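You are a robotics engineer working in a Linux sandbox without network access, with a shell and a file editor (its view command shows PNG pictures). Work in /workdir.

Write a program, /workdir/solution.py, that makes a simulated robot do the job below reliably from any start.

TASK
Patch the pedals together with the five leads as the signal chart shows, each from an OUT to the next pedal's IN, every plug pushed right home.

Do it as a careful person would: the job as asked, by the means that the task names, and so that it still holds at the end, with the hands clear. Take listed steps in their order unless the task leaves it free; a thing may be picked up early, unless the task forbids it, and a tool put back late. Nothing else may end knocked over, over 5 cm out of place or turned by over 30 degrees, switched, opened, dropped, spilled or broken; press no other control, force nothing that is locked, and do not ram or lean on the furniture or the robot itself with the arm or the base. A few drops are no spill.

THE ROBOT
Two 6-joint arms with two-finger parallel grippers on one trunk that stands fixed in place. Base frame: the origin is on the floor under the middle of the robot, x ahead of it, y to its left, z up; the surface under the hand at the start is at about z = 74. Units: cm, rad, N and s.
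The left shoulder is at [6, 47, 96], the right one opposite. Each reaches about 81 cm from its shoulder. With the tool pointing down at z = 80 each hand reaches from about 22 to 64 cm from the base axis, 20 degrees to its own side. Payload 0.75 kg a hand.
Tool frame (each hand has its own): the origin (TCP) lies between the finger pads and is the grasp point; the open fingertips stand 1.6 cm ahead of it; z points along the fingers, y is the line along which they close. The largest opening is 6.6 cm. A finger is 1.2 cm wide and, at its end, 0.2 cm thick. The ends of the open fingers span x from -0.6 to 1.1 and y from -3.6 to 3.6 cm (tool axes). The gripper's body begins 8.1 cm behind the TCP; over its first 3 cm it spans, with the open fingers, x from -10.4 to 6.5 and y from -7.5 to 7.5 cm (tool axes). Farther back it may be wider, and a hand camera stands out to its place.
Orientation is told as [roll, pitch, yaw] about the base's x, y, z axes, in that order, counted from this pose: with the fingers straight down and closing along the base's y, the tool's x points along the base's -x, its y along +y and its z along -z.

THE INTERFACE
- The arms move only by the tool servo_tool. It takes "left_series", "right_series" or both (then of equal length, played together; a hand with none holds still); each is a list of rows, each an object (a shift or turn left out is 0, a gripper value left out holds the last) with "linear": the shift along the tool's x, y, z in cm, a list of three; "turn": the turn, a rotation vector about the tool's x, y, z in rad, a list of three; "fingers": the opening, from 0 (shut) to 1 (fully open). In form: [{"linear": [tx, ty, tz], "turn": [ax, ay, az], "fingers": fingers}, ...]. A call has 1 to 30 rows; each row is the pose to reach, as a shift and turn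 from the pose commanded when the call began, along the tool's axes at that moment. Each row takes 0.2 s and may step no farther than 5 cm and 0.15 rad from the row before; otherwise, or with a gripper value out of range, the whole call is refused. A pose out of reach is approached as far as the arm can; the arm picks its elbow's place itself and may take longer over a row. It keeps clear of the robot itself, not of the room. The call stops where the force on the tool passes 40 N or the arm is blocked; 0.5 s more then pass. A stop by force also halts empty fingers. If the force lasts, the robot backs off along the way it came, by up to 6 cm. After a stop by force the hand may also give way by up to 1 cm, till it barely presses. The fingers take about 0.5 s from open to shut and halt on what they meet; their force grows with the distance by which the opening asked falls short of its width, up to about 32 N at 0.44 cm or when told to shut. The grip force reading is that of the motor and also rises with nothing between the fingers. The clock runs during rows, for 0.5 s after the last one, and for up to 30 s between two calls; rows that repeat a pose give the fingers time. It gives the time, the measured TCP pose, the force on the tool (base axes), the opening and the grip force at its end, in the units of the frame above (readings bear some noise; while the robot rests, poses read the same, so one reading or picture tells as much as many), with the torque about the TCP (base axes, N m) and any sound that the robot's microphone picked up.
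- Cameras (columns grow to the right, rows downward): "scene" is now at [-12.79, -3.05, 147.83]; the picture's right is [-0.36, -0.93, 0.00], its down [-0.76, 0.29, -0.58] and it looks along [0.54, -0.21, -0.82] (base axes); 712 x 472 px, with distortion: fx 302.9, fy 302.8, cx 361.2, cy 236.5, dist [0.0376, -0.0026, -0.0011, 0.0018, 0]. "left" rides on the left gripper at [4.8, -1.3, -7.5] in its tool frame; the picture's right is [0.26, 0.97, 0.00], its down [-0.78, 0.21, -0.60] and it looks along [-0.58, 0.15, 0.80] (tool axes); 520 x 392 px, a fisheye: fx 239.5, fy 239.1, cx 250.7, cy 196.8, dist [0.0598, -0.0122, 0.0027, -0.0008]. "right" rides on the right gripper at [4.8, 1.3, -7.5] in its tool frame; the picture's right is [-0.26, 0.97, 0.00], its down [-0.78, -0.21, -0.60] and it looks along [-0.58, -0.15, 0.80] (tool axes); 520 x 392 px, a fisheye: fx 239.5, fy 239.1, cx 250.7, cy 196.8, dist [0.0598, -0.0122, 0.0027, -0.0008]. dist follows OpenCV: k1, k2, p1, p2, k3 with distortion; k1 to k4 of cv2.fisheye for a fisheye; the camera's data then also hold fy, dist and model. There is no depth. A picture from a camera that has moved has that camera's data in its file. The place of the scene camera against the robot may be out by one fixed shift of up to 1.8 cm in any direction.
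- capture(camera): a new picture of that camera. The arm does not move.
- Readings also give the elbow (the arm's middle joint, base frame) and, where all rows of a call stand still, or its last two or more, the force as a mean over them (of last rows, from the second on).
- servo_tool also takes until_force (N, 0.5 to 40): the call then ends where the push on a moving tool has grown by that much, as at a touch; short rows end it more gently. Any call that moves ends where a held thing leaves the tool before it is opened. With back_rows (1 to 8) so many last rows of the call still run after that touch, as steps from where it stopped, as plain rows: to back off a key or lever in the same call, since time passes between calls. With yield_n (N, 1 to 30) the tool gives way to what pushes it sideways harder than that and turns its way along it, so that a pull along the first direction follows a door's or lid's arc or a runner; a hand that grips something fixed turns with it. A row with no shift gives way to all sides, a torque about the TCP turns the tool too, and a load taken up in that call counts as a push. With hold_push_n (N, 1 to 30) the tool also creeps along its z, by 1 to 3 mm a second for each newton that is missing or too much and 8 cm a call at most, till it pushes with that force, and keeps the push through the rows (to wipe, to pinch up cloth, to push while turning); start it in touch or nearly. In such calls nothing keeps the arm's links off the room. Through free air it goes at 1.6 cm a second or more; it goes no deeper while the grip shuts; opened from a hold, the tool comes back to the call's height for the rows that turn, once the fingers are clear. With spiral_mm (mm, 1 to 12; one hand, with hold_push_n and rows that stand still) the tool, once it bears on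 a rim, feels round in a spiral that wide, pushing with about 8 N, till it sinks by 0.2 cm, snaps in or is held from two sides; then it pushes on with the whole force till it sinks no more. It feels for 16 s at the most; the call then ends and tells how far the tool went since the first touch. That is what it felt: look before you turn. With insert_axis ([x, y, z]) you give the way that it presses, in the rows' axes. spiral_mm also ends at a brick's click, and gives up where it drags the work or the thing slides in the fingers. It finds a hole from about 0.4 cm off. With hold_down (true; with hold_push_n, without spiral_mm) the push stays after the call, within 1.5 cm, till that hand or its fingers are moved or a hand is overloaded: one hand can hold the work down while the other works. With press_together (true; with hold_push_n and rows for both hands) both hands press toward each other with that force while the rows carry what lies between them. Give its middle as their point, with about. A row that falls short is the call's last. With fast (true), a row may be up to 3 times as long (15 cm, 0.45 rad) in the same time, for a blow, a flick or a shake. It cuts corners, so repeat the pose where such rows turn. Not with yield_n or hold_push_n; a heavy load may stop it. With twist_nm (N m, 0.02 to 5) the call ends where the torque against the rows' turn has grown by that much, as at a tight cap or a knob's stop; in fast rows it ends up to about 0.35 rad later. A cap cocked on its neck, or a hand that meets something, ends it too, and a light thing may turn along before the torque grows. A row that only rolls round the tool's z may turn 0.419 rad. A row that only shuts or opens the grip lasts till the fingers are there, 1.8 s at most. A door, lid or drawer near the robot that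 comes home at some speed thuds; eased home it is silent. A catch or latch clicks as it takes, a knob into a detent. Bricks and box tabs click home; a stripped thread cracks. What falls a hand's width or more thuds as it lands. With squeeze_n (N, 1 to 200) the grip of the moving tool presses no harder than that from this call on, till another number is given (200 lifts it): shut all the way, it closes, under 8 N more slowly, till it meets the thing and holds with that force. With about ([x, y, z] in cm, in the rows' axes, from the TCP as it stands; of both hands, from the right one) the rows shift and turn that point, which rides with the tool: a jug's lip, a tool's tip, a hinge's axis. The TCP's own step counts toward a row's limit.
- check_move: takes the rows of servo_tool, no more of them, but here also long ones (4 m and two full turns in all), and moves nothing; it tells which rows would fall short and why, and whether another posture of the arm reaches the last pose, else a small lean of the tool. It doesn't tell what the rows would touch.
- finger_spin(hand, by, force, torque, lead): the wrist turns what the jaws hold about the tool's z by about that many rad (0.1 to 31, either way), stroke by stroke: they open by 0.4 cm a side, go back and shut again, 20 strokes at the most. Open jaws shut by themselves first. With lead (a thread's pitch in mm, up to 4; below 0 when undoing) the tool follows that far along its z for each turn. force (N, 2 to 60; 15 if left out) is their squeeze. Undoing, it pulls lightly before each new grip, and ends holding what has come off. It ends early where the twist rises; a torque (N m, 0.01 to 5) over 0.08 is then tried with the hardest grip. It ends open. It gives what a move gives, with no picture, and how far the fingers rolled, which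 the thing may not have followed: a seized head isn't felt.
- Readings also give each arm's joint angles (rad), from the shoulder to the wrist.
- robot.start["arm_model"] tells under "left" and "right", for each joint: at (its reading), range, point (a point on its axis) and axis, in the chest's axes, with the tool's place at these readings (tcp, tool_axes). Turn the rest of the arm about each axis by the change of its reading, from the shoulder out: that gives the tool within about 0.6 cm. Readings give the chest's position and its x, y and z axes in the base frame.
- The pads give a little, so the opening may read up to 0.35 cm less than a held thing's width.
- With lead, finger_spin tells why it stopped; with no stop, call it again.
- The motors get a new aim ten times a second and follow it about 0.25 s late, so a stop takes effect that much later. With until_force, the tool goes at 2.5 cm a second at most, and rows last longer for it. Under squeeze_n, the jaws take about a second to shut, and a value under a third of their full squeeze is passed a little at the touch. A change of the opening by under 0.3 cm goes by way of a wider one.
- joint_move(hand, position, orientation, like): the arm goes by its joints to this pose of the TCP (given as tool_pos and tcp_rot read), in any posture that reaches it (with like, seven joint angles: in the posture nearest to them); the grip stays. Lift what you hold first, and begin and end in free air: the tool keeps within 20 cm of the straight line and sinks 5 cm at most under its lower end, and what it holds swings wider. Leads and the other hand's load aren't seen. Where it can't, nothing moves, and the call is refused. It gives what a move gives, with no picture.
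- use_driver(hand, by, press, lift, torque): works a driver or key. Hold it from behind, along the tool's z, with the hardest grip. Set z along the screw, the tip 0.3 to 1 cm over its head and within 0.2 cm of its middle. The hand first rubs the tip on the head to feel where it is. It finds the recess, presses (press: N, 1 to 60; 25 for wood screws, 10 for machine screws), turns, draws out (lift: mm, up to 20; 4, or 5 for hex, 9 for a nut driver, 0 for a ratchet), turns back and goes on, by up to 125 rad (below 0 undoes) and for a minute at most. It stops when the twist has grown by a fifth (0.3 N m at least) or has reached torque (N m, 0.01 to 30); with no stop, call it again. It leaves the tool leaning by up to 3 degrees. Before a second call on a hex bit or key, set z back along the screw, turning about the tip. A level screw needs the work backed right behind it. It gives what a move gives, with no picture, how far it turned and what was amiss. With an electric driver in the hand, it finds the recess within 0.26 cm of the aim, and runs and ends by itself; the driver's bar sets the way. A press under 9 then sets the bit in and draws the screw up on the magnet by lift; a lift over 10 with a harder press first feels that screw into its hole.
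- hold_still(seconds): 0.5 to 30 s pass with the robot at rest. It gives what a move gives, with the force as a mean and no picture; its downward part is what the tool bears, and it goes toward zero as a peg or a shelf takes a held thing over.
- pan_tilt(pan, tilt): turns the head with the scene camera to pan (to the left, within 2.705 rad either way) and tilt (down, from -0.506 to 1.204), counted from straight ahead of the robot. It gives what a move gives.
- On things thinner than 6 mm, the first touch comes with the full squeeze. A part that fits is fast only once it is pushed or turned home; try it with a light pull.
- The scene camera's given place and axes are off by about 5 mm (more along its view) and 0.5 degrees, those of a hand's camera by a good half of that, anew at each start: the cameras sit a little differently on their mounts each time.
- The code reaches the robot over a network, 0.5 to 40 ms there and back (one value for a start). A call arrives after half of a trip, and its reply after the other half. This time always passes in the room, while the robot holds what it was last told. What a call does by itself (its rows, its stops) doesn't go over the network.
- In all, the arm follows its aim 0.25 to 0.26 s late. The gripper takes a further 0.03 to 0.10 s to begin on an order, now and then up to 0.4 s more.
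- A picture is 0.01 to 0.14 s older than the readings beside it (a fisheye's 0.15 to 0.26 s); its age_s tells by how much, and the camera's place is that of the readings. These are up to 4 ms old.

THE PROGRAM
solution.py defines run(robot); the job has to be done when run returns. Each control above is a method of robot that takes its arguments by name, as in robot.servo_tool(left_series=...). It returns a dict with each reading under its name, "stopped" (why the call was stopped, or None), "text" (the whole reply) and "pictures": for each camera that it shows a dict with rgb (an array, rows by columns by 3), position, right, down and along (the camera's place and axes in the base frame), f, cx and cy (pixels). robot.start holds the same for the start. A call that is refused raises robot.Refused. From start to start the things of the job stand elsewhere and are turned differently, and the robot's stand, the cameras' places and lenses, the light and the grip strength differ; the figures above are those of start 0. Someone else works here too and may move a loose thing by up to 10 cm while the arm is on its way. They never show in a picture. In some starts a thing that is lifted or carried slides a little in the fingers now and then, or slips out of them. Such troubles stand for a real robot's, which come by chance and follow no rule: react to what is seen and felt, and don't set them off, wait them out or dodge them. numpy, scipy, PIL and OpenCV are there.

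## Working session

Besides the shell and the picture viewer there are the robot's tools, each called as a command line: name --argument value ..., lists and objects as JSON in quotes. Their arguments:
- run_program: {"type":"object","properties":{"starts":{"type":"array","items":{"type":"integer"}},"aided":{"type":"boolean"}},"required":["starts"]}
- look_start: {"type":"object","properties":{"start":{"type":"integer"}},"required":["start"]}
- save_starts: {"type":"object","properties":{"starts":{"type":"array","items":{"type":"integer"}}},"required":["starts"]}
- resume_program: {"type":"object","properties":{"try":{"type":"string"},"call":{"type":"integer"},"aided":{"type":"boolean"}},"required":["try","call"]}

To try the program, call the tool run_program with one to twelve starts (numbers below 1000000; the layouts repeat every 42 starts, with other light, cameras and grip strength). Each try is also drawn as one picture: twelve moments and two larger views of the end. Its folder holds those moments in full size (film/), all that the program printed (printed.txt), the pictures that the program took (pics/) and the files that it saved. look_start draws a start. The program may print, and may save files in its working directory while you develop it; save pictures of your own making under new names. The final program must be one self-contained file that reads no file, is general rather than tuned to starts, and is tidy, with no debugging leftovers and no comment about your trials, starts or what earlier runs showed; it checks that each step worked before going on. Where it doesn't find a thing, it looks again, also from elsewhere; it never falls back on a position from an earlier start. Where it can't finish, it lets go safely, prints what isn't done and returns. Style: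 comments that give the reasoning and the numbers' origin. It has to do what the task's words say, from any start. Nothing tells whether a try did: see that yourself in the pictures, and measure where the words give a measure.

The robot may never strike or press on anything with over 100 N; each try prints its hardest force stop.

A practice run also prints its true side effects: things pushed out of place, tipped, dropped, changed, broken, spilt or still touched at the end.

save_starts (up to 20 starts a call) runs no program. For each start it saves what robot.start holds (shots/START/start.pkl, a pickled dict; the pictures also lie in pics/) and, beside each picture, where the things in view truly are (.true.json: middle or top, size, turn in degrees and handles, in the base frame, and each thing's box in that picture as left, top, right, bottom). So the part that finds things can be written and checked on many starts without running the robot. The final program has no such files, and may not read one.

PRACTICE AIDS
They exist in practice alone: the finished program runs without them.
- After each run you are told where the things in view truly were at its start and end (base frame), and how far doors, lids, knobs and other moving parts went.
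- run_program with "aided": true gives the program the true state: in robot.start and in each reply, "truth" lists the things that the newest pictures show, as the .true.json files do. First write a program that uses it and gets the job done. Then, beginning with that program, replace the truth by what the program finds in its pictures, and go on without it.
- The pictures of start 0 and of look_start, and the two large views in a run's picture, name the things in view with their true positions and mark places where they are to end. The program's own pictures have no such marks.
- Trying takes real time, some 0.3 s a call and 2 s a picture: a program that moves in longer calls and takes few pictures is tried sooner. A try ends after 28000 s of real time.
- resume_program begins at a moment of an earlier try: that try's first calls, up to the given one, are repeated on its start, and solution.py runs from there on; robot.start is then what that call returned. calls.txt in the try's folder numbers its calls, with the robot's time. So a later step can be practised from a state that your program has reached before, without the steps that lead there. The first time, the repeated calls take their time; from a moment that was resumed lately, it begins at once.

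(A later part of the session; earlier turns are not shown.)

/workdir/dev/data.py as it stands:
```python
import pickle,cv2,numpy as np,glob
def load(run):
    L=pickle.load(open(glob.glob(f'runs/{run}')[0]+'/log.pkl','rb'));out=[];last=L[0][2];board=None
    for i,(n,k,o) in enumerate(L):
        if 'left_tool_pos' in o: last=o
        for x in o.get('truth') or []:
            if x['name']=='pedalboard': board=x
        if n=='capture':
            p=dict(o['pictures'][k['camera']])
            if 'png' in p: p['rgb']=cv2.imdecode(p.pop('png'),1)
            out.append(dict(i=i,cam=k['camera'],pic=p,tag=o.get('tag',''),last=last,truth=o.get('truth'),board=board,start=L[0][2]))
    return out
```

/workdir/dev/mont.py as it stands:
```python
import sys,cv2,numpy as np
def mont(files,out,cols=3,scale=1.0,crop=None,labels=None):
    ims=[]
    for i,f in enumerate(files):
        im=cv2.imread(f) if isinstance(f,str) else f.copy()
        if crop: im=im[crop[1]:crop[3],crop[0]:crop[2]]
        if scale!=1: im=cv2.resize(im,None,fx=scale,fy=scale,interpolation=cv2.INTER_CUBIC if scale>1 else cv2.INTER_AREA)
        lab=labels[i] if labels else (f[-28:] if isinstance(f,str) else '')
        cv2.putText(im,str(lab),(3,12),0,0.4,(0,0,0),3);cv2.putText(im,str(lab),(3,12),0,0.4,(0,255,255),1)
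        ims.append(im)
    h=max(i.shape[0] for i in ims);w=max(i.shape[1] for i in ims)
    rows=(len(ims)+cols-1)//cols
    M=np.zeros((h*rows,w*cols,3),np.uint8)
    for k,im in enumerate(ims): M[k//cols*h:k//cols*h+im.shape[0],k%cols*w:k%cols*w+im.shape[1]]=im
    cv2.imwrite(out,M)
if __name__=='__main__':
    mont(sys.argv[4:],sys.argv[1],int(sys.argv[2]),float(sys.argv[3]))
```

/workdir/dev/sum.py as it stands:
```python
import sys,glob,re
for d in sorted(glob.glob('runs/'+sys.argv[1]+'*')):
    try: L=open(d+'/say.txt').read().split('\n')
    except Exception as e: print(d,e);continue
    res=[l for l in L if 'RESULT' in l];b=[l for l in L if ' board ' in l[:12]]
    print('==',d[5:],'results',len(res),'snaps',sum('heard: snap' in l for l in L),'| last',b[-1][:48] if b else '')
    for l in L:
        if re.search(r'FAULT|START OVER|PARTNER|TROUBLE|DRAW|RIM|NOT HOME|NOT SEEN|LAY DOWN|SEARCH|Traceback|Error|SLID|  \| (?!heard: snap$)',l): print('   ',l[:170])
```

```bash
cd /workdir; python3 dev/sum.py 031 | grep -v "SEARCH\|stopped in" | cut -c1-150; grep -n "plan\|RESULT\|CROSS\|seen white" runs/031_start356/say.txt | cut -c1-150 | head -60
```

```text
== 031_start337 results 10 snaps 10 | last 505 board 0.94 [ 0.14 -0.03  0.    0.01] None
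    125 NOT HOME 10 2.925
== 031_start338 results 10 snaps 10 | last 491 board 0.94 [ 0. -0.  0. -0.] None
    55   in hand -0.08 nod 0.05 score 0.62 SLID
    101   in hand -0.05 nod 0.06 score 0.54 SLID
    155   in hand -0.08 nod 0.06 score 0.84 SLID
== 031_start340 results 10 snaps 10 | last 471 board 0.94 [ 0.02 -0.    0.    0.  ] None
== 031_start342 results 10 snaps 10 | last 508 board 0.94 [ 0.01 -0.02  0.    0.  ] None
    343 RIM
    387   in hand -0.08 nod 0.05 score 0.70 SLID
    479   in hand 0.00 nod -0.05 score 0.67 SLID
== 031_start343 results 10 snaps 10 | last 533 board 0.95 [ 0.03  0.    0.   -0.  ] None
    202   in hand -0.18 nod 0.06 score 0.73 SLID
    212 RIM
    214   in hand 0.03 nod 0.05 score 0.73 SLID
    222 RIM
    235 RIM
== 031_start347 results 10 snaps 10 | last 524 board 0.93 [ 1.81 -0.04  0.   -0.01] None
    139   in hand 0.03 nod -0.07 score 0.80 SLID
    141   in hand -0.03 nod 0.05 score 0.82 SLID
    210 NOT HOME 1 2.7
    431   in hand 0.10 nod 0.05 score 0.74 SLID
    507 NOT HOME 11 2.725
== 031_start348 results 10 snaps 10 | last 490 board 0.95 [ 0.04 -0.01  0.    0.  ] None
== 031_start353 results 10 snaps 10 | last 480 board 0.95 [0.01 0.01 0.   0.  ] None
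== 031_start356 results 7 snaps 7 | last 806 board 0.95 [ 0.05  0.01  0.   -0.  ] None
    125 NOT HOME 6 2.8000000000000003
    142 NOT HOME 6 2.8000000000000003
    159 NOT HOME 6 2.8000000000000003
    176 NOT HOME 6 2.8000000000000003
    193 NOT HOME 6 2.8000000000000003
    208 TROUBLE the blue plug does not go home in DRIVE IN
    518 TROUBLE no loose white plug is to be seen
    566 TROUBLE no loose white plug is to be seen
    614 TROUBLE no loose white plug is to be seen
    662 TROUBLE no loose white plug is to be seen
    710 TROUBLE no loose white plug is to be seen
    720 PARTNER white [47.6  -6.43 74.65 -1.09] NONE None
    723 DRAW OUT -5.6 5.98506834953461 0.0
    728 TROUBLE the white plug moved as the fingers came near
    735 PARTNER white [48.91 -0.9  74.65 -0.21] [47.63 -2.9  74.65  0.53] None
    739 TROUBLE the white plug is not where it seemed to be
    749 PARTNER white [48.98 -0.67 74.65 -0.19] NONE None
    753 TROUBLE the white plug is not where it seemed to be
    766 PARTNER white [47.32 -6.17 74.65 -0.96] NONE None
    769 DRAW OUT -5.6 5.696039736599117 10.989955549469162
    770 TROUBLE the fingers cannot get at the white plug
    783 PARTNER white [47.33 -6.25 74.65 -0.96] NONE None
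    786 DRAW OUT -5.6 5.491928391353007 10.989955549469162
    787 TROUBLE the fingers cannot get at the white plug
    800 PARTNER white [47.38 -6.16 74.65 -1.01] NONE None
    803 DRAW OUT -5.6 6.833518347042472 14.020314341832776
    804 TROUBLE the fingers cannot get at the white plug
    817 PARTNER white [47.49 -6.3  74.65 -0.99] NONE None
    820 DRAW OUT -5.6 4.189776328224753 9.593175552830669
    821 TROUBLE the fingers cannot get at the white plug
== 031_start361 results 10 snaps 10 | last 514 board 0.94 [ 0.01  0.01  0.   -0.  ] None
    134 PARTNER yellow [45.2  11.11 74.65  0.19] [46.21  5.52 74.65  0.19] None
    239 PARTNER yellow [45.2  11.14 74.65  0.18] [46.19  5.55 74.65  0.19] None
    329 PARTNER yellow [45.18 11.11 74.65  0.18] [46.21  5.51 74.65  0.19] None
== 031_start367 results 10 snaps 10 | last 489 board 0.94 [ 0.24 -0.01  0.    0.01] None
    106   in hand 0.00 nod -0.06 score 0.66 SLID
== 031_start369 results 10 snaps 10 | last 504 board 0.95 [ 0.02 -0.01  0.    0.  ] None
24:28   seen white [44.67 -9.26 74.65 -0.3 ] 0.8
25:28   seen white [ 43.29 -12.88  74.65  -0.91] 0.79
28:30 CROSS ('blue', 'white') [('blue', array([30.1, -4.3])), ('white', array([36.1, -4. ]))]
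30:31 plan blue 0 3 HOIST snag [0, 0, 0, 0, np.float64(0.9)]
77:78 RESULT blue 3
86:80   seen white [42.18 -7.4  74.65 -0.56] 0.78
87:80   seen white [40.07 -9.96 74.65 -1.13] 0.75
236:213 plan yellow 1 5  snag [0, 0, 0]
283:254 RESULT yellow 5
332:295 RESULT yellow 2
339:297 plan green 0 8  snag [0, 0]
385:340 RESULT green 8
435:385 RESULT green 11
440:387 plan red 0 4  snag [0]
484:428 RESULT red 4
530:470 RESULT red 1
779:714   seen white [47.6  -6.43 74.65 -1.09] 0.48
787:721 plan white 0 10 HOIST snag [0]
799:732   seen white [48.91 -0.9  74.65 -0.21] 0.51
803:735   seen white [47.63 -2.9  74.65  0.53] 0.49
806:736 plan white 1 10 HOIST snag [0]
814:743   seen white [48.98 -0.67 74.65 -0.19] 0.56
820:749   seen white [48.67 -0.11 74.65 -0.16] 0.65
823:750 plan white 0 10 HOIST snag [0]
836:760   seen white [47.32 -6.17 74.65 -0.96] 0.46
844:767 plan white 0 10 HOIST snag [0]
858:777   seen white [47.33 -6.25 74.65 -0.96] 0.47
862:780   seen white [46.36 -6.23 74.65 -1.24] 0.56
867:784 plan white 0 10 HOIST snag [0]
881:794   seen white [47.38 -6.16 74.65 -1.01] 0.47
889:801 plan white 0 10 HOIST snag [0]
903:811   seen white [47.49 -6.3  74.65 -0.99] 0.47
911:818 plan white 0 10 HOIST snag [0]
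```

View /workdir/runs/031_start356/film.png

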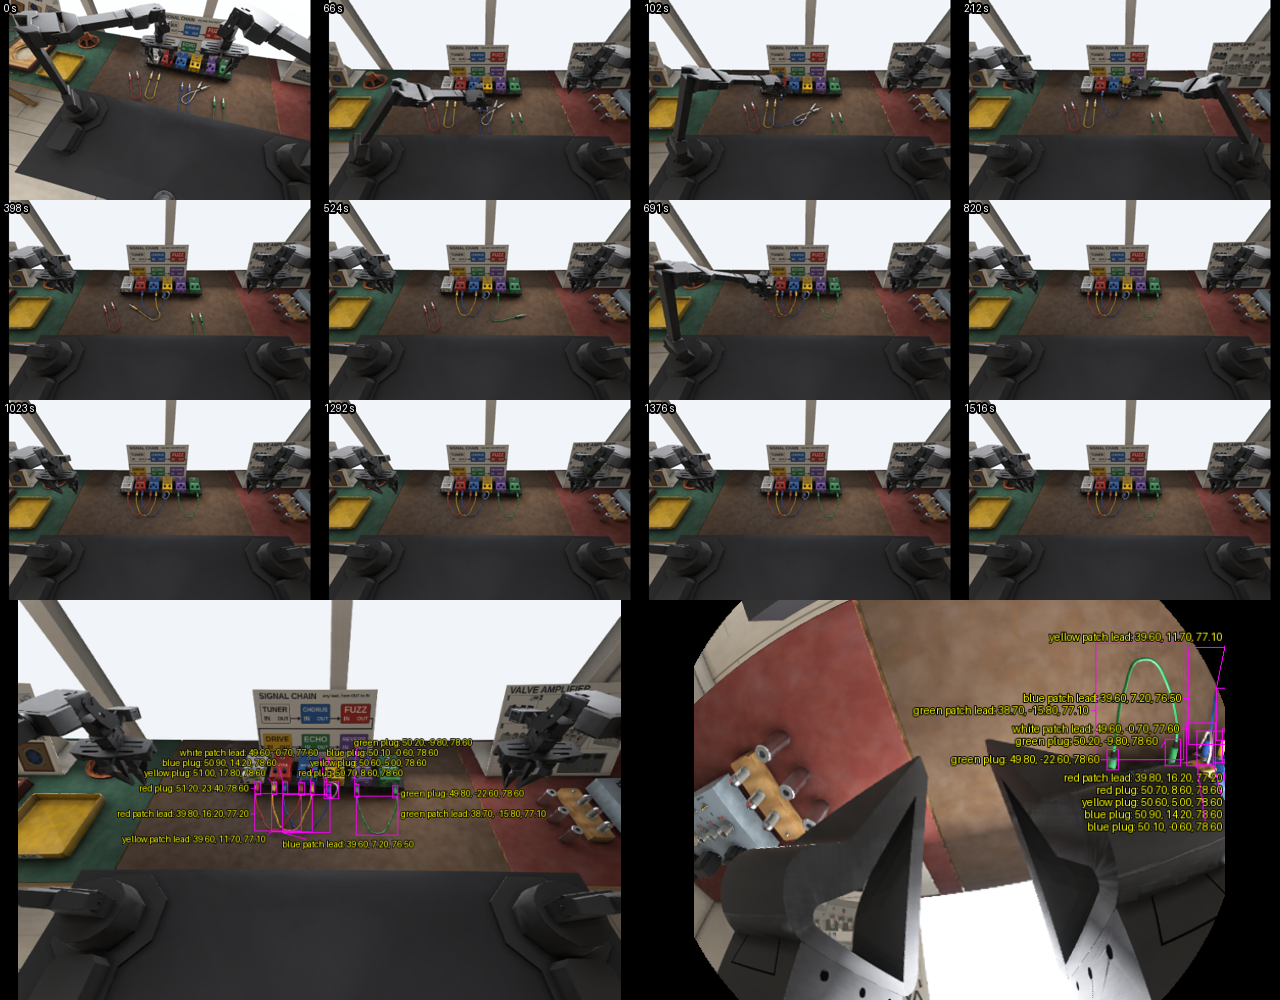

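```bash
cd /workdir && ls && ls dev src runs | head -120 && wc -l src/*.py && cat dev/lib.py
```

```text
dev
pics
runs
shots
solution.py
src
start0
tmp
dev:
a.py
a1.py
a2.py
base.py
build.sh
cal.py
cal2.py
cam.py
col.py
data.py
e0.py
e1.py
e2.py
e3.py
ed.py
faults.py
final.sh
harness.py
lag.py
lag2.py
lag3.py
land.py
lib.py
mkcand.py
mkset.py
mksurv.py
mont.py
motion.py
ov.py
over.py
scenes.py
scenes2.py
setlib.py
show.sh
src_v1
src_v2
src_v3
src_v4
src_v5
src_v6
src_v7
stat.py
sum.py
t.py
t_306.py
t_alias.py
t_block.py
t_cross.py
t_crowd.py
t_draw.py
t_hand.py
t_held.py
t_hoist.py
t_hoist2.py
t_inhand.py
t_mask.py
t_mean.py
t_miss.py
t_nod.py
t_one.py
t_open.py
t_plan.py
t_push.py
t_res.py
t_res2.py
t_res3.py
t_res4.py
t_res5.py
t_rival.py
t_sat.py
t_seat.py
t_stop.py
t_surv2.py
t_survey.py
t_target.py
t_var.py
t_var2.py
t_var3.py
t_var4.py
t_white.py
t_x2.py
t_z.py

runs:
002_start1
005_start0
006_start0
007_start0
007_start13
007_start35
007_start8
008_start0
009_start0
009_start42
009_start84
010_start84
011_start0
011_start35
012_start0
012_start35
013_start0
014_start100
014_start101
014_start102
014_start103
014_start104
014_start105
014_start106
014_start107
015_start108
015_start109
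016_start108
016_start110
017_start109
017_start111
017_start120
017_start121
017_start124
017_start128
   81 src/a_head.py
  568 src/b_vision.py
  257 src/c_arm.py
  132 src/d_plan.py
  748 src/e_job.py
 1786 total
import glob,sys,pickle,json,time
sys.path.insert(0,'/workdir/dev')
for f in sorted(glob.glob('/workdir/src/*.py')): exec(compile(open(f).read(),f,'exec'))
from mont import mont
from data import load
np.set_printoptions(linewidth=220,suppress=True,precision=2)
def true_board(T):
    pb=next((x for x in T if x['name']=='pedalboard'),None)
    if pb is None: return None
    a=np.radians(pb['yaw']+90);c=np.array(pb['centre'])-6*ahead(a);return np.r_[c[:2],78.6,a]
def true_plugs(T,lead): return [np.r_[x['centre'],np.radians(x['yaw']+90)] for x in T if x['name']==lead+' plug']
def shot(s,c):
    st=pickle.load(open(f'/workdir/shots/{s}/start.pkl','rb'))
    return st['pictures'][c],json.load(open(glob.glob(f'/workdir/shots/{s}/pics/*{c}.true.json')[0]))['things'],st
say=lambda *a:None
class FakeJob:pass
def unpack(o):
    for p in (o.get('pictures') or {}).values():
        if 'png' in p: p['rgb']=cv2.imdecode(p.pop('png'),1)
    return o
def to_frame(tb,b,q):
    "true pose -> frame in which the board stands at b"
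    l=Board(tb,None).local(q[:3]);return np.r_[laid(b,l[None])[0,0],q[3]-tb[3]+b[3]]
def replay(run,i):
    "a Job with calibrated arms as at call i"
    L=pickle.load(open(f'/workdir/runs/{run}/log.pkl','rb'))
    class R: start=unpack(L[0][2])
    J=Job(R)
    import re
    for l in open(f'/workdir/runs/{run}/say.txt'):
        if ' calibrated ' in l and int(l.split()[0])<=i:
            a=J.arms[0 if 'left' in l else 1];v=[np.array(x.split(),float) for x in re.findall(r'\[(.*?)\]',l)]
            a.joint_error,a.base_error,a.camera_shift=np.radians(v[0]),v[1],v[2]
    J.reply=next(o for n,k,o in L[i::-1] if 'left_tool_pos' in o)
    return J,L
def noted(L,i):
    o=unpack(L[i][2]);p=list(o['pictures'].values())[0];v=View(p);n=o['notes'][0];v.eye,v.axes=n['eye'],n['axes']
    if 'mask' in n: v.image[...,3]=np.unpackbits(n['mask']).reshape(v.image.shape[:2])
    return v,n
def strip(run,idx,out='tmp/a.png',cols=3,scale=.9,crop=None):
    L=pickle.load(open(f'/workdir/runs/{run}/log.pkl','rb'));ims=[];lab=[]
    for i in idx:
        if L[i][0]!='capture': continue
        v,n=noted(L,i);im=v.lens['rgb'][...,::-1].copy()
        if n['tag']=='scene': im=cv2.resize(im[180:311,270:444],(520,392),interpolation=cv2.INTER_CUBIC)
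        ims.append(im);lab.append(f"{i} {n['tag']}")
    mont(ims,out,cols,scale,crop,labels=lab)
def multi(sel,out='tmp/a.png',cols=4,scale=.75,only=None):
    ims=[];lab=[]
    for run,idx in sel:
        L=pickle.load(open(f'/workdir/runs/{run}/log.pkl','rb'))
        for i in idx:
            if i>=len(L) or L[i][0]!='capture' or 'notes' not in L[i][2]: continue
            if only and not L[i][2]['notes'][0]['tag'].startswith(only): continue
            v,n=noted(L,i);im=v.lens['rgb'][...,::-1].copy()
            if n['tag']=='scene': im=cv2.resize(im[170:334,240:458],(520,392),interpolation=cv2.INTER_CUBIC)
            ims.append(im);lab.append(f"{run[9:]}:{i} {n['tag']}")
    mont(ims,out,cols,scale,None,labels=lab)
```

```bash
cd /workdir && cat src/e_job.py | sed -n 1,420p
```

```text
# ---------------------------------------------------------------- the job

class Grip:
    """A plug in a hand: its middle and its axis in tool axes, and the tool's pitch against that axis."""

    def __init__(self, arm, lead, pose, pitch, view):
        place, axes = arm.pose()
        self.arm, self.lead, self.pitch, self.width = arm, lead, pitch, arm.get('opening')
        self.middle, self.axis = (pose[:3] - place) @ axes, ahead(pose[3]) @ axes
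        # It is known again by a drawing, which has the table behind it, and by this view, which needs none.
        points, drawn = plug_template(view.eye, pose, lead, .1)
        seen = view.sample(laid(pose, points))[0]
        own = (np.linalg.norm(drawn - tint(WOOD), axis=1) > .05) & (seen[:, 3] > .9) & (points[:, 0] > -5)
        self.looks = [(points, drawn), (points[own], seen[own, :3])]

    @property
    def tip(self):
        return self.middle + TIP * self.axis

    def holds(self):
        """Whether it is still there. Under load the pads give by up to 0.1 more."""
        return self.arm.get('opening') > max(self.width - .18, self.width / 2)

    def pose(self):
        place, axes = self.arm.pose()
        axis = axes @ self.axis
        return np.r_[place + axes @ self.middle, np.arctan2(axis[1], axis[0])]

    def tool_for(self, pose, roll=0.):
        """The tool's pose that puts the plug level at this pose."""
        axes = attitude(self.pitch, pose[3], roll)
        axes = turned(np.cross(axes @ self.axis, ahead(pose[3]))) @ axes
        return pose[:3] - axes @ self.middle, axes


class Job:
    def __init__(self, robot):
        self.robot, self.reply = robot, robot.start
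        self.arms = [Arm(self, 'left'), Arm(self, 'right')]
        self.head_error, self.ready = 0., False
        self.board, self.links, self.first_sight = None, [], None
        self.grip = None
        self.plugs = {}  # lead: poses of its loose plugs, as last seen
        self.seated = {}  # jack: the lead whose plug is in it
        self.setbacks = 0  # steps that have failed since the last plug went in
        self.tangled = set()  # the leads that have been seen to cross another
        self.misses = []  # (lead, pose, place on the barrel or None if no plug was there) of picks that failed

    def call(self, name, **arguments):
        reply = getattr(self.robot, name)(**arguments)
        if 'left_tool_pos' in reply:
            self.reply = reply
        return reply

    def look(self, arm):
        view = arm.view(self.call('capture', camera=arm.name)['pictures'][arm.name])
        note(tag=caller(), eye=view.eye, axes=view.axes, board=self.board.pose, pose=arm.pose(), mask=np.packbits(view.image[..., 3] > 0), grip=self.grip and self.grip.pose())  #D
        return view

    def overview(self):
        view = View(self.call('capture', camera='scene')['pictures']['scene'])
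        view.eye[2] -= self.head_error
        note(tag='scene', eye=view.eye, axes=view.axes)  #D
        return view

    def park(self, *arms):
        """Straight up out of the cables, then aside, out of the head camera's view."""
        for arm in arms or self.arms:
            place, axes = arm.pose()
            goal = np.array([33., 44 * arm.side, 100])
            if np.linalg.norm(place - goal) > 4:
                arm.go(goal, attitude(0), via=[(np.r_[place[:2], max(place[2], 90)], axes)], speed=4.5)

    def viewpoint(self, arm, back, left, up, pitch_deg, swing_deg=0, roll_deg=0):
        place = laid(self.board.pose, np.array([[-back, left, up]]))[0, 0]
        pitch, swing, roll = np.radians([pitch_deg, swing_deg * arm.side, roll_deg * arm.side])
        return place, attitude(pitch, self.board.pose[3] + swing, roll)

    def make_way_for(self, arm):
        self.park(*(other for other in self.arms if other is not arm))

    # ------------------------------------------------------------ getting ready

    def read_room(self):
        for pan, tilt in ((0, .9), (.15, .75), (-.15, .75), (0, 1.05)):
            self.call('pan_tilt', pan=pan, tilt=tilt)
            view = self.overview()
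            board, score = find_board(view)
            chain = read_chart(view, board) if score > .5 else None
            if chain:
                # The pedals' known spacing gives the head camera's true height over the table.
                error = board.pose[2] - TABLE_Z - JACK_HEIGHT
                self.head_error += error
                view.eye[2] -= error
                board.pose[2] -= error
                order = [board.pedals.index(name) for name in chain]
                self.board, self.links = board, [(2 * a + 1, 2 * b) for a, b in zip(order, order[1:])]
                self.first_sight = view, board
                return
        raise Trouble('the pedals and their chart could not be made out')

    def calibrate(self, arm):
        """Find the camera against the fingers, then the arm against the jacks from three sides."""
        for pitch in (0, .3, -.25):
            if pitch:
                arm.go(arm.pose()[0], attitude(pitch))
            views, openings = [], []
            for opening in (1.2, FULL_OPENING):
                arm.fingers(opening)
                views.append(View(self.call('capture', camera=arm.name)['pictures'][arm.name]))
                views[-1].eye, views[-1].axes = arm.mount
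                openings.append(arm.get('opening'))
            shift = camera_shift(views, openings)
            if shift is not None:
                arm.camera_shift = shift
                break
        sightings = []
        for back, left, *rest in ((8, 16, 10, 35), (13, 2, 12, 35, -10, -15), (8, 10.5, 4.5, 20, 0, -10)):
            arm.go(*self.viewpoint(arm, back, left * arm.side, *rest), speed=4)
            view = self.look(arm)
            rings = find_jacks(view, self.board, 2.5 if sightings else 6)
            if len(rings) < 2:
                break
            sightings.append((view, np.array([self.board.jack(jack) for jack in rings]), np.array([*rings.values()])))
            miss = arm.calibrate(sightings)
        self.park(arm)
        if len(sightings) < 3 or miss > 1.5:
            raise Trouble(f'the {arm.name} hand did not see the jacks where the head did')
        say('calibrated', arm.name, np.degrees(arm.joint_error), arm.base_error, arm.camera_shift, miss)  #D

    def prepare(self):
        self.park()
        self.read_room()
        for arm in self.arms:
            self.calibrate(arm)
        before = self.board
        self.find_board_again()
        if np.linalg.norm(self.board.corners() - before.corners(), axis=1).max() > .4:
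            raise Trouble('the board moved while the arms were calibrated on it')
        self.ready = True

    # ------------------------------------------------------------ finding things

    def find_board_again(self):
        self.park()
        view = self.overview()
        for reach in (1.5, 13.5):  # a push slides it a little; a person may move it by 10
            board, score = follow_board(view, self.board, *self.first_sight, reach)
            if score > (.85 if reach < 2 else .6):
                self.board = board
                say('board', round(score, 2), board.pose - self.first_sight[1].pose, truth('pedalboard'))  #D
                return view
        raise Trouble('the board is not to be seen')

    def convincing(self, score, bar):
        """Whether a match passes. The longer nothing has worked, the fainter a match is worth a try."""
        return score > bar - .03 * min(self.setbacks, 5)

    def missed(self, lead, pose):
        """The places on the barrel of the picks that failed on this plug; None where it was not there at all."""
        return [place for name, where, place in self.misses
                if name == lead and np.linalg.norm(where[:3] - pose[:3]) < 2.5]

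    def hide_fixtures(self, view):
        view.hide_long(self.board.corners(.3))
        view.hide_long(grid((8, PLATFORM[1, 0]), PLATFORM[:, 1], [PLATFORM[1, 2]]))
        for jack in self.seated:
            view.hide(plug_corners(self.board.plug(jack))[0])

    def loose_plugs(self, view, low, high):
        """The plugs that this picture shows loose on the table between two corners: {lead: poses}."""
        self.hide_fixtures(view)
        ends = {lead: [self.board.plug(jack) for jack in self.seated if self.seated[jack] == lead] for lead in LEADS}
        found = []
        for lead in LEADS:
            for pose, score in find_plugs(view, lead, low, high) if len(ends[lead]) < 2 else ():
                # A cable across a plug spoils its match, so what was seen before counts too.
                score += .12 * any(np.linalg.norm(old[:3] - pose[:3]) < 1 for old in self.plugs.get(lead, ()))
                # A plug with its shaft under the board also fits the other way round, with its cable there.
                score -= .15 * self.board.covers(pose[:3] - 6 * ahead(pose[3]))
                found.append((score - .25 * self.missed(lead, pose).count(None), lead, pose))
        plugs, taken = {}, []
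        for score, lead, pose in sorted(found, key=lambda match: -match[0]):
            barrel = pose[:2] - 1.8 * ahead(pose[3])[:2]
            if (self.convincing(score, .6) and len(ends[lead]) < 2
                    and all(np.linalg.norm(barrel - other) > 1.1 for other in taken)
                    and all(np.linalg.norm(pose[:3] - end[:3]) < LEAD_LENGTH for end in ends[lead])):
                plugs.setdefault(lead, []).append(pose)
                ends[lead].append(pose)
                taken += list(body(pose))  # its metal could pass for a white plug
                say('  seen', lead, pose, round(score, 2))  #D
            if lead != 'white':
                taken.append(barrel)
        return plugs

    def survey(self):
        view = self.find_board_again()
        before, (x, y) = self.plugs, self.board.pose[:2]
        self.plugs = self.loose_plugs(view, (PLATFORM[1, 0] - 1, y - 56), (x + BOARD_DEPTH + 2, y + 56))
        for lead in LEADS:  # one that has been shoved into the board's shadow still has to be planned for
            if lead in before and lead not in {*self.plugs, *self.seated.values()}:
                self.look_for([lead], np.mean(before[lead], 0)[:2])
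        self.park()

    @staticmethod
    def in_sight(place):
        """The nearest spot of the table that a hand can bring its camera over."""
        return np.clip(place[:2], (PLATFORM[1, 0] + 5, -50), (60, 50))

    def look_at(self, spot):
        """A picture of a spot of the table from 24 cm, clear of the fingers and if possible from in front."""
        choices = []
        for arm, pitch, roll in itertools.product(self.arms, span(-.45, .15, .2), (0, .2, .4)):
            axes = attitude(pitch, 0, -arm.side * roll)
            place = np.r_[spot, TABLE_Z] - axes @ (arm.mount[0] + (-7, 0, 23))
            cost = arm.strain(place, axes, 54) + self.crowding(place, axes) + 4 * (pitch + .45) ** 2 + 6 * roll ** 2
            choices.append((cost, arm, place, axes))
        _, arm, place, axes = min(choices, key=lambda choice: choice[0])
        self.make_way_for(arm)
        arm.go(place, axes, speed=4, opening=FULL_OPENING)
        return self.look(arm)

    def find_crossings(self):
        """Where loose leads lie across each other. Which is on top only shows in a hand's picture."""
        found = []
        for pair in itertools.combinations([lead for lead in self.plugs if len(self.plugs[lead]) == 2], 2):
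            first, second = (outline(self.plugs[lead]) for lead in pair)
            near = np.linalg.norm(first[:, None] - second, axis=-1) < 2
            if near.any():
                points = np.vstack([first[near.any(1)], second[near.any(0)]])
                spot = (points.min(0) + points.max(0)) / 2
                view = self.look_at(spot)
                self.hide_fixtures(view)
                found += [(upper, lower, point) for upper, lower, point in crossings(view, pair, spot)
                          if all(np.linalg.norm(cable(self.plugs[lead]) - point, axis=1).min() < 3.2 for lead in pair)]
                say('CROSS', pair, [(u, p.round(1)) for u, l, p in found if {u, l} == {*pair}])  #D
        self.tangled.update(lead for crossing in found for lead in crossing[:2])
        self.park()
        return found

    def look_for(self, leads, spot):
        """Note the plugs of these leads that a hand's camera sees around a spot; returns whether there are any."""
        plugs = self.loose_plugs(self.look_at(spot), spot - 12, spot + 12)
        say('SEARCH', leads, spot, list(plugs))  #D
        self.plugs.update({lead: plugs[lead] for lead in leads if lead in plugs})
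        return any(lead in plugs for lead in leads)

    def find_partner(self, lead):
        """Look to both sides of the only plug that shows of a lead: where its other lies decides its jack."""
        known, = self.plugs[lead]
        for side in (1, -1):
            spot = self.in_sight(known[:3] + 8 * side * leftward(self.board.pose[3]))
            for pose in self.loose_plugs(self.look_at(spot), spot - 12, spot + 12).get(lead, ()):
                if np.linalg.norm(body(pose)[1] - body(known)[1]) > 1.3:
                    say('PARTNER', lead, known, pose, truth(lead + ' plug'))  #D
                    return self.plugs[lead].append(pose)
        say('PARTNER', lead, known, 'NONE', truth(lead + ' plug'))  #D

    def search(self, leads, near):
        """Search the table for a plug of one of these leads, beginning at this much to the left."""
        places = np.vstack([grid((-8, -19), span(-42, 42, 14), [0]), grid([4], (-39, 39), [0])])
        for place in sorted(places, key=lambda place: abs(place[1] - near) + abs(place[0] + 8) / 2):
            if self.look_for(leads, self.in_sight(laid(self.board.pose, place[None])[0, 0])):
                return self.park()
        self.misses.clear()
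        raise Trouble(f"no loose {' or '.join(leads)} plug is to be seen")

    def sight_board(self, view, wanted, reach):
        """Put the board where this hand's picture shows it, above all the wanted jack; returns the jacks made out."""
        filled, shown = self.seated, view.image[..., 3].copy()
        # In pixels. Rings farther off are found as exactly, but what is left of the arm's errors tells on them.
        doubts = [3 if jack in filled else .7 if abs(jack - wanted) < 2 else 2 for jack in range(2 * len(PEDALS))]
        for _ in range(3):  # the templates and masks fit only once the board's pose is nearly right
            before = self.board
            for jack in filled:
                view.hide(plug_corners(before.plug(jack))[0])
            rings = find_jacks(view, before, reach, filled)
            view.image[..., 3] = shown
            self.board, jacks = fit_board(view, before, rings, doubts)
            say('  rings', [k for k in jacks if k not in filled], [k for k in jacks if k in filled], 'moved', self.board.pose - before.pose, *(['DROPPED', set(rings) - jacks] * (set(rings) != jacks)))  #D
            if all(np.linalg.norm(self.board.jack(jack) - before.jack(jack)) < .5 for jack in jacks):
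                break
        return jacks

    # ------------------------------------------------------------ taking up and laying down

    def crowding(self, place, axes):
        """A cost for the hand coming within 0.7, its own doubt, of the platform, the board or a seated plug."""
        points = place + HAND @ axes.T
        local, half = self.board.local(points), BOARD_LENGTH / 2
        gaps = [clearance(points, *PLATFORM) - .7,
                clearance(local, (-.3, -half, -5), (BOARD_DEPTH, half, PEDAL_TOP + .1)),
                clearance(local, (1.2, -half, -5), (BOARD_DEPTH, half, KNOB_TOP))]
        gaps += [clearance(local - (0, self.board.offset(jack), 0), (-5.5, -.65, -.65), (0, .65, .65))
                 for jack in self.seated]
        return 8 * np.sum(np.maximum(.7 - np.array(gaps), 0) ** 2)

    def lean_at_plug(self, arm, pose, pitch):
        """The best roll for gripping a plug on the table at this pitch: (cost, roll)."""
        def cost(roll):
            axes = attitude(pitch, pose[3], roll)
            place = grip_place(pose, axes)
            return arm.strain(place, axes, 53) + self.crowding(place, axes) + 60 * roll ** 2

        return min((cost(roll), roll) for roll in (0, .15, -.15, .3, -.3))

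    def lean_at_jack(self, arm, jack, pitch):
        """The best roll at a jack: (cost, roll). Rolling toward its own shoulder spares the arm's reach."""
        def cost(roll):
            axes = attitude(pitch, self.board.pose[3], roll)
            return arm.strain(grip_place(self.board.plug(jack), axes), axes, 50) + 10 * roll ** 2

        return min((cost(roll), roll) for roll in -arm.side * np.radians((0, 10, 20, 30)))

    def choose(self, *leans):
        """The arm and pitch that suit all of some places best: (cost, arm, pitch, a roll for each place).

        Leaning ahead by 0.3 keeps the hand's body back from the pedals and lets its camera see their faces.
        """
        choices = []
        for arm, pitch in itertools.product(self.arms, np.radians((-17, -10, -3, 4, 11, 18, 25, 32))):
            costs, rolls = zip(*(lean(arm, where, pitch) for lean, where in leans))
            choices.append((sum(costs) + 25 * (pitch - .3) ** 2, arm, pitch, *rolls))
        say('choose', [(float(round(c[0], 1)), c[1].name, np.degrees(c[2:]).round()) for c in sorted(choices, key=lambda c: c[0])[:1]])  #D
        return min(choices, key=lambda choice: choice[0])

    @staticmethod
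    def shut_on(arm, lead, least, most):
        arm.fingers(0)
        if not least < arm.get('opening') < most:
            raise Trouble(f"the fingers shut to {arm.get('opening')} cm on the {lead} plug")

    def take_hold(self, arm, lead, pose, pitch):
        """Shut the fingers on the barrel between them, and see where along it they hold."""
        self.shut_on(arm, lead, .9, 1.38)  # it is 1.3 thick, less what the pads give
        place, axes = arm.pose()
        axis = np.cross(axes[:, 1], UP)  # the pads have squared the plug
        pose = np.r_[pose[:3], np.arctan2(axis[1], axis[0])]
        pose[:3] -= leftward(pose[3]) * ((pose[:3] - place) @ axes[:, 1]) / (leftward(pose[3]) @ axes[:, 1])
        view = self.look(arm)
        change, score = match_bent(only_lead(view, lead, behind(pose)), pose, [plug_template(view.eye, pose, lead, .1)],
                                   grid(span(-.8, .8, .2), [0], [0], [0]), (.1, .06, .015, 0))
        say('  held', arm.get('opening'), change, round(score, 2), truth(lead + ' plug'))  #D
        if not self.convincing(score, .45):
            raise Trouble(f'what the fingers hold does not look like the {lead} plug')
        pose[:3] += change[0] * ahead(pose[3]) + change[1] * leftward(pose[3])
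        self.grip = Grip(arm, lead, pose, pitch, view)

    def slip_in(self, arm, place, axes, opening):
        """Stand over a place. Shut fingers slip past any cable that hangs there, and push it aside as they open."""
        arm.play([arm.command] * 3, .1)
        arm.go(place + 1.7 * UP, axes, via=[(place + 6 * UP, axes)], speed=2)
        arm.fingers(opening)

    def touch_down(self, arm, place, axes):
        """Lower the fingertips till they meet the table; returns by how much that was higher than usual.

        Up to 0.35 is the calibration's own scatter. A cable under them adds 0.46, and a plug 1.3.
        """
        usual = min(arm.touches, default=.4)
        for height in np.r_[1, np.arange(usual + .4, -1, -.3)]:
            arm.go(place + height * UP, axes, speed=.4, free=False)
            # The table is felt as the hand staying behind. Where it is not expected, a small lag may be friction.
            lag = arm.pose()[0][2] - place[2] - height
            if lag > (.17 if arm.touches and height + lag < usual + .2 else .45):
                break
        arm.relax()
        height = arm.pose()[0][2] - place[2]
        say('  touch %.2f usual %.2f' % (height, usual))  #D
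        if height > usual + .9:
            raise Trouble('something kept the fingers from the table')
        arm.touches.append(height)
        return height - usual

    def pick(self, arm, lead, pose, pitch, roll):
        """Grip a plug that lies on the table. Returns whether the grip is true enough to plug it in with."""
        def over(height, along, opening=3.):
            axes = attitude(pitch, pose[3], roll)
            return grip_place(pose, axes, opening, along) + height * UP, axes

        def find(*search):
            view = self.look(arm)
            self.hide_fixtures(view)
            return view, *match_plug(only_lead(view, lead, behind(pose)), lead, pose, *search)

        failed = self.missed(lead, pose)
        self.misses.append((lead, pose, None))
        place, axes = over(7.5, GRIP)
        if arm.strain(*over(0, GRIP), 54) >= OUT_OF_REACH:
            raise Trouble(f'the {lead} plug lies out of reach')
        arm.go(place, axes, via=[(np.r_[place[:2], 90], axes)], speed=4, opening=3)
        view, pose, score = find(2.4, .3, .3, .12)
        say('  hover', pose, round(score, 2))  #D
        if not self.convincing(score, .58) or lead == 'white' and rival_score(view, pose) > score:
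            raise Trouble(f'the {lead} plug is not where it seemed to be')
        self.misses[-1] = lead, pose, np.nan
        # If the fingers can't get at the barrel, or keep failing there, another part serves to move the plug.
        handle = GRIP
        if self.crowding(*over(0, GRIP)) > BLOCKED or len(failed) - failed.count(None) in (3, 5):
            handle = min((CABLE, SHAFT), key=lambda along: self.crowding(*over(0, along)))
            say('DRAW OUT', handle, self.crowding(*over(0, GRIP)), self.crowding(*over(0, handle)))  #D
            if self.crowding(*over(0, handle)) > BLOCKED:
                raise Trouble(f'the fingers cannot get at the {lead} plug')
        self.slip_in(arm, *over(0, handle), 3)
        for _ in range(3):
            aimed = pose
            view, pose, score = find(1.2 if handle == GRIP else 2.4, .15, .25, .1)
            if not self.convincing(score, .52):
                raise Trouble(f'the {lead} plug moved as the fingers came near')
            if np.abs((body(pose) - body(aimed)) @ leftward(pose[3])[:2]).max() < .5:
                break
            say('  LOW AGAIN', pose - aimed)  #D
            arm.go(*over(1.9, handle), speed=.8)
        along, opening = free_grip(view, pose, failed) if handle == GRIP else (handle, 2.5)
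        say('  low', pose, round(score, 2), 'grip', along, opening)  #D
        self.misses[-1] = lead, pose, along
        arm.go(*over(1.5, along, opening), opening=opening, speed=.5)
        raised = self.touch_down(arm, *over(0, along, opening))
```

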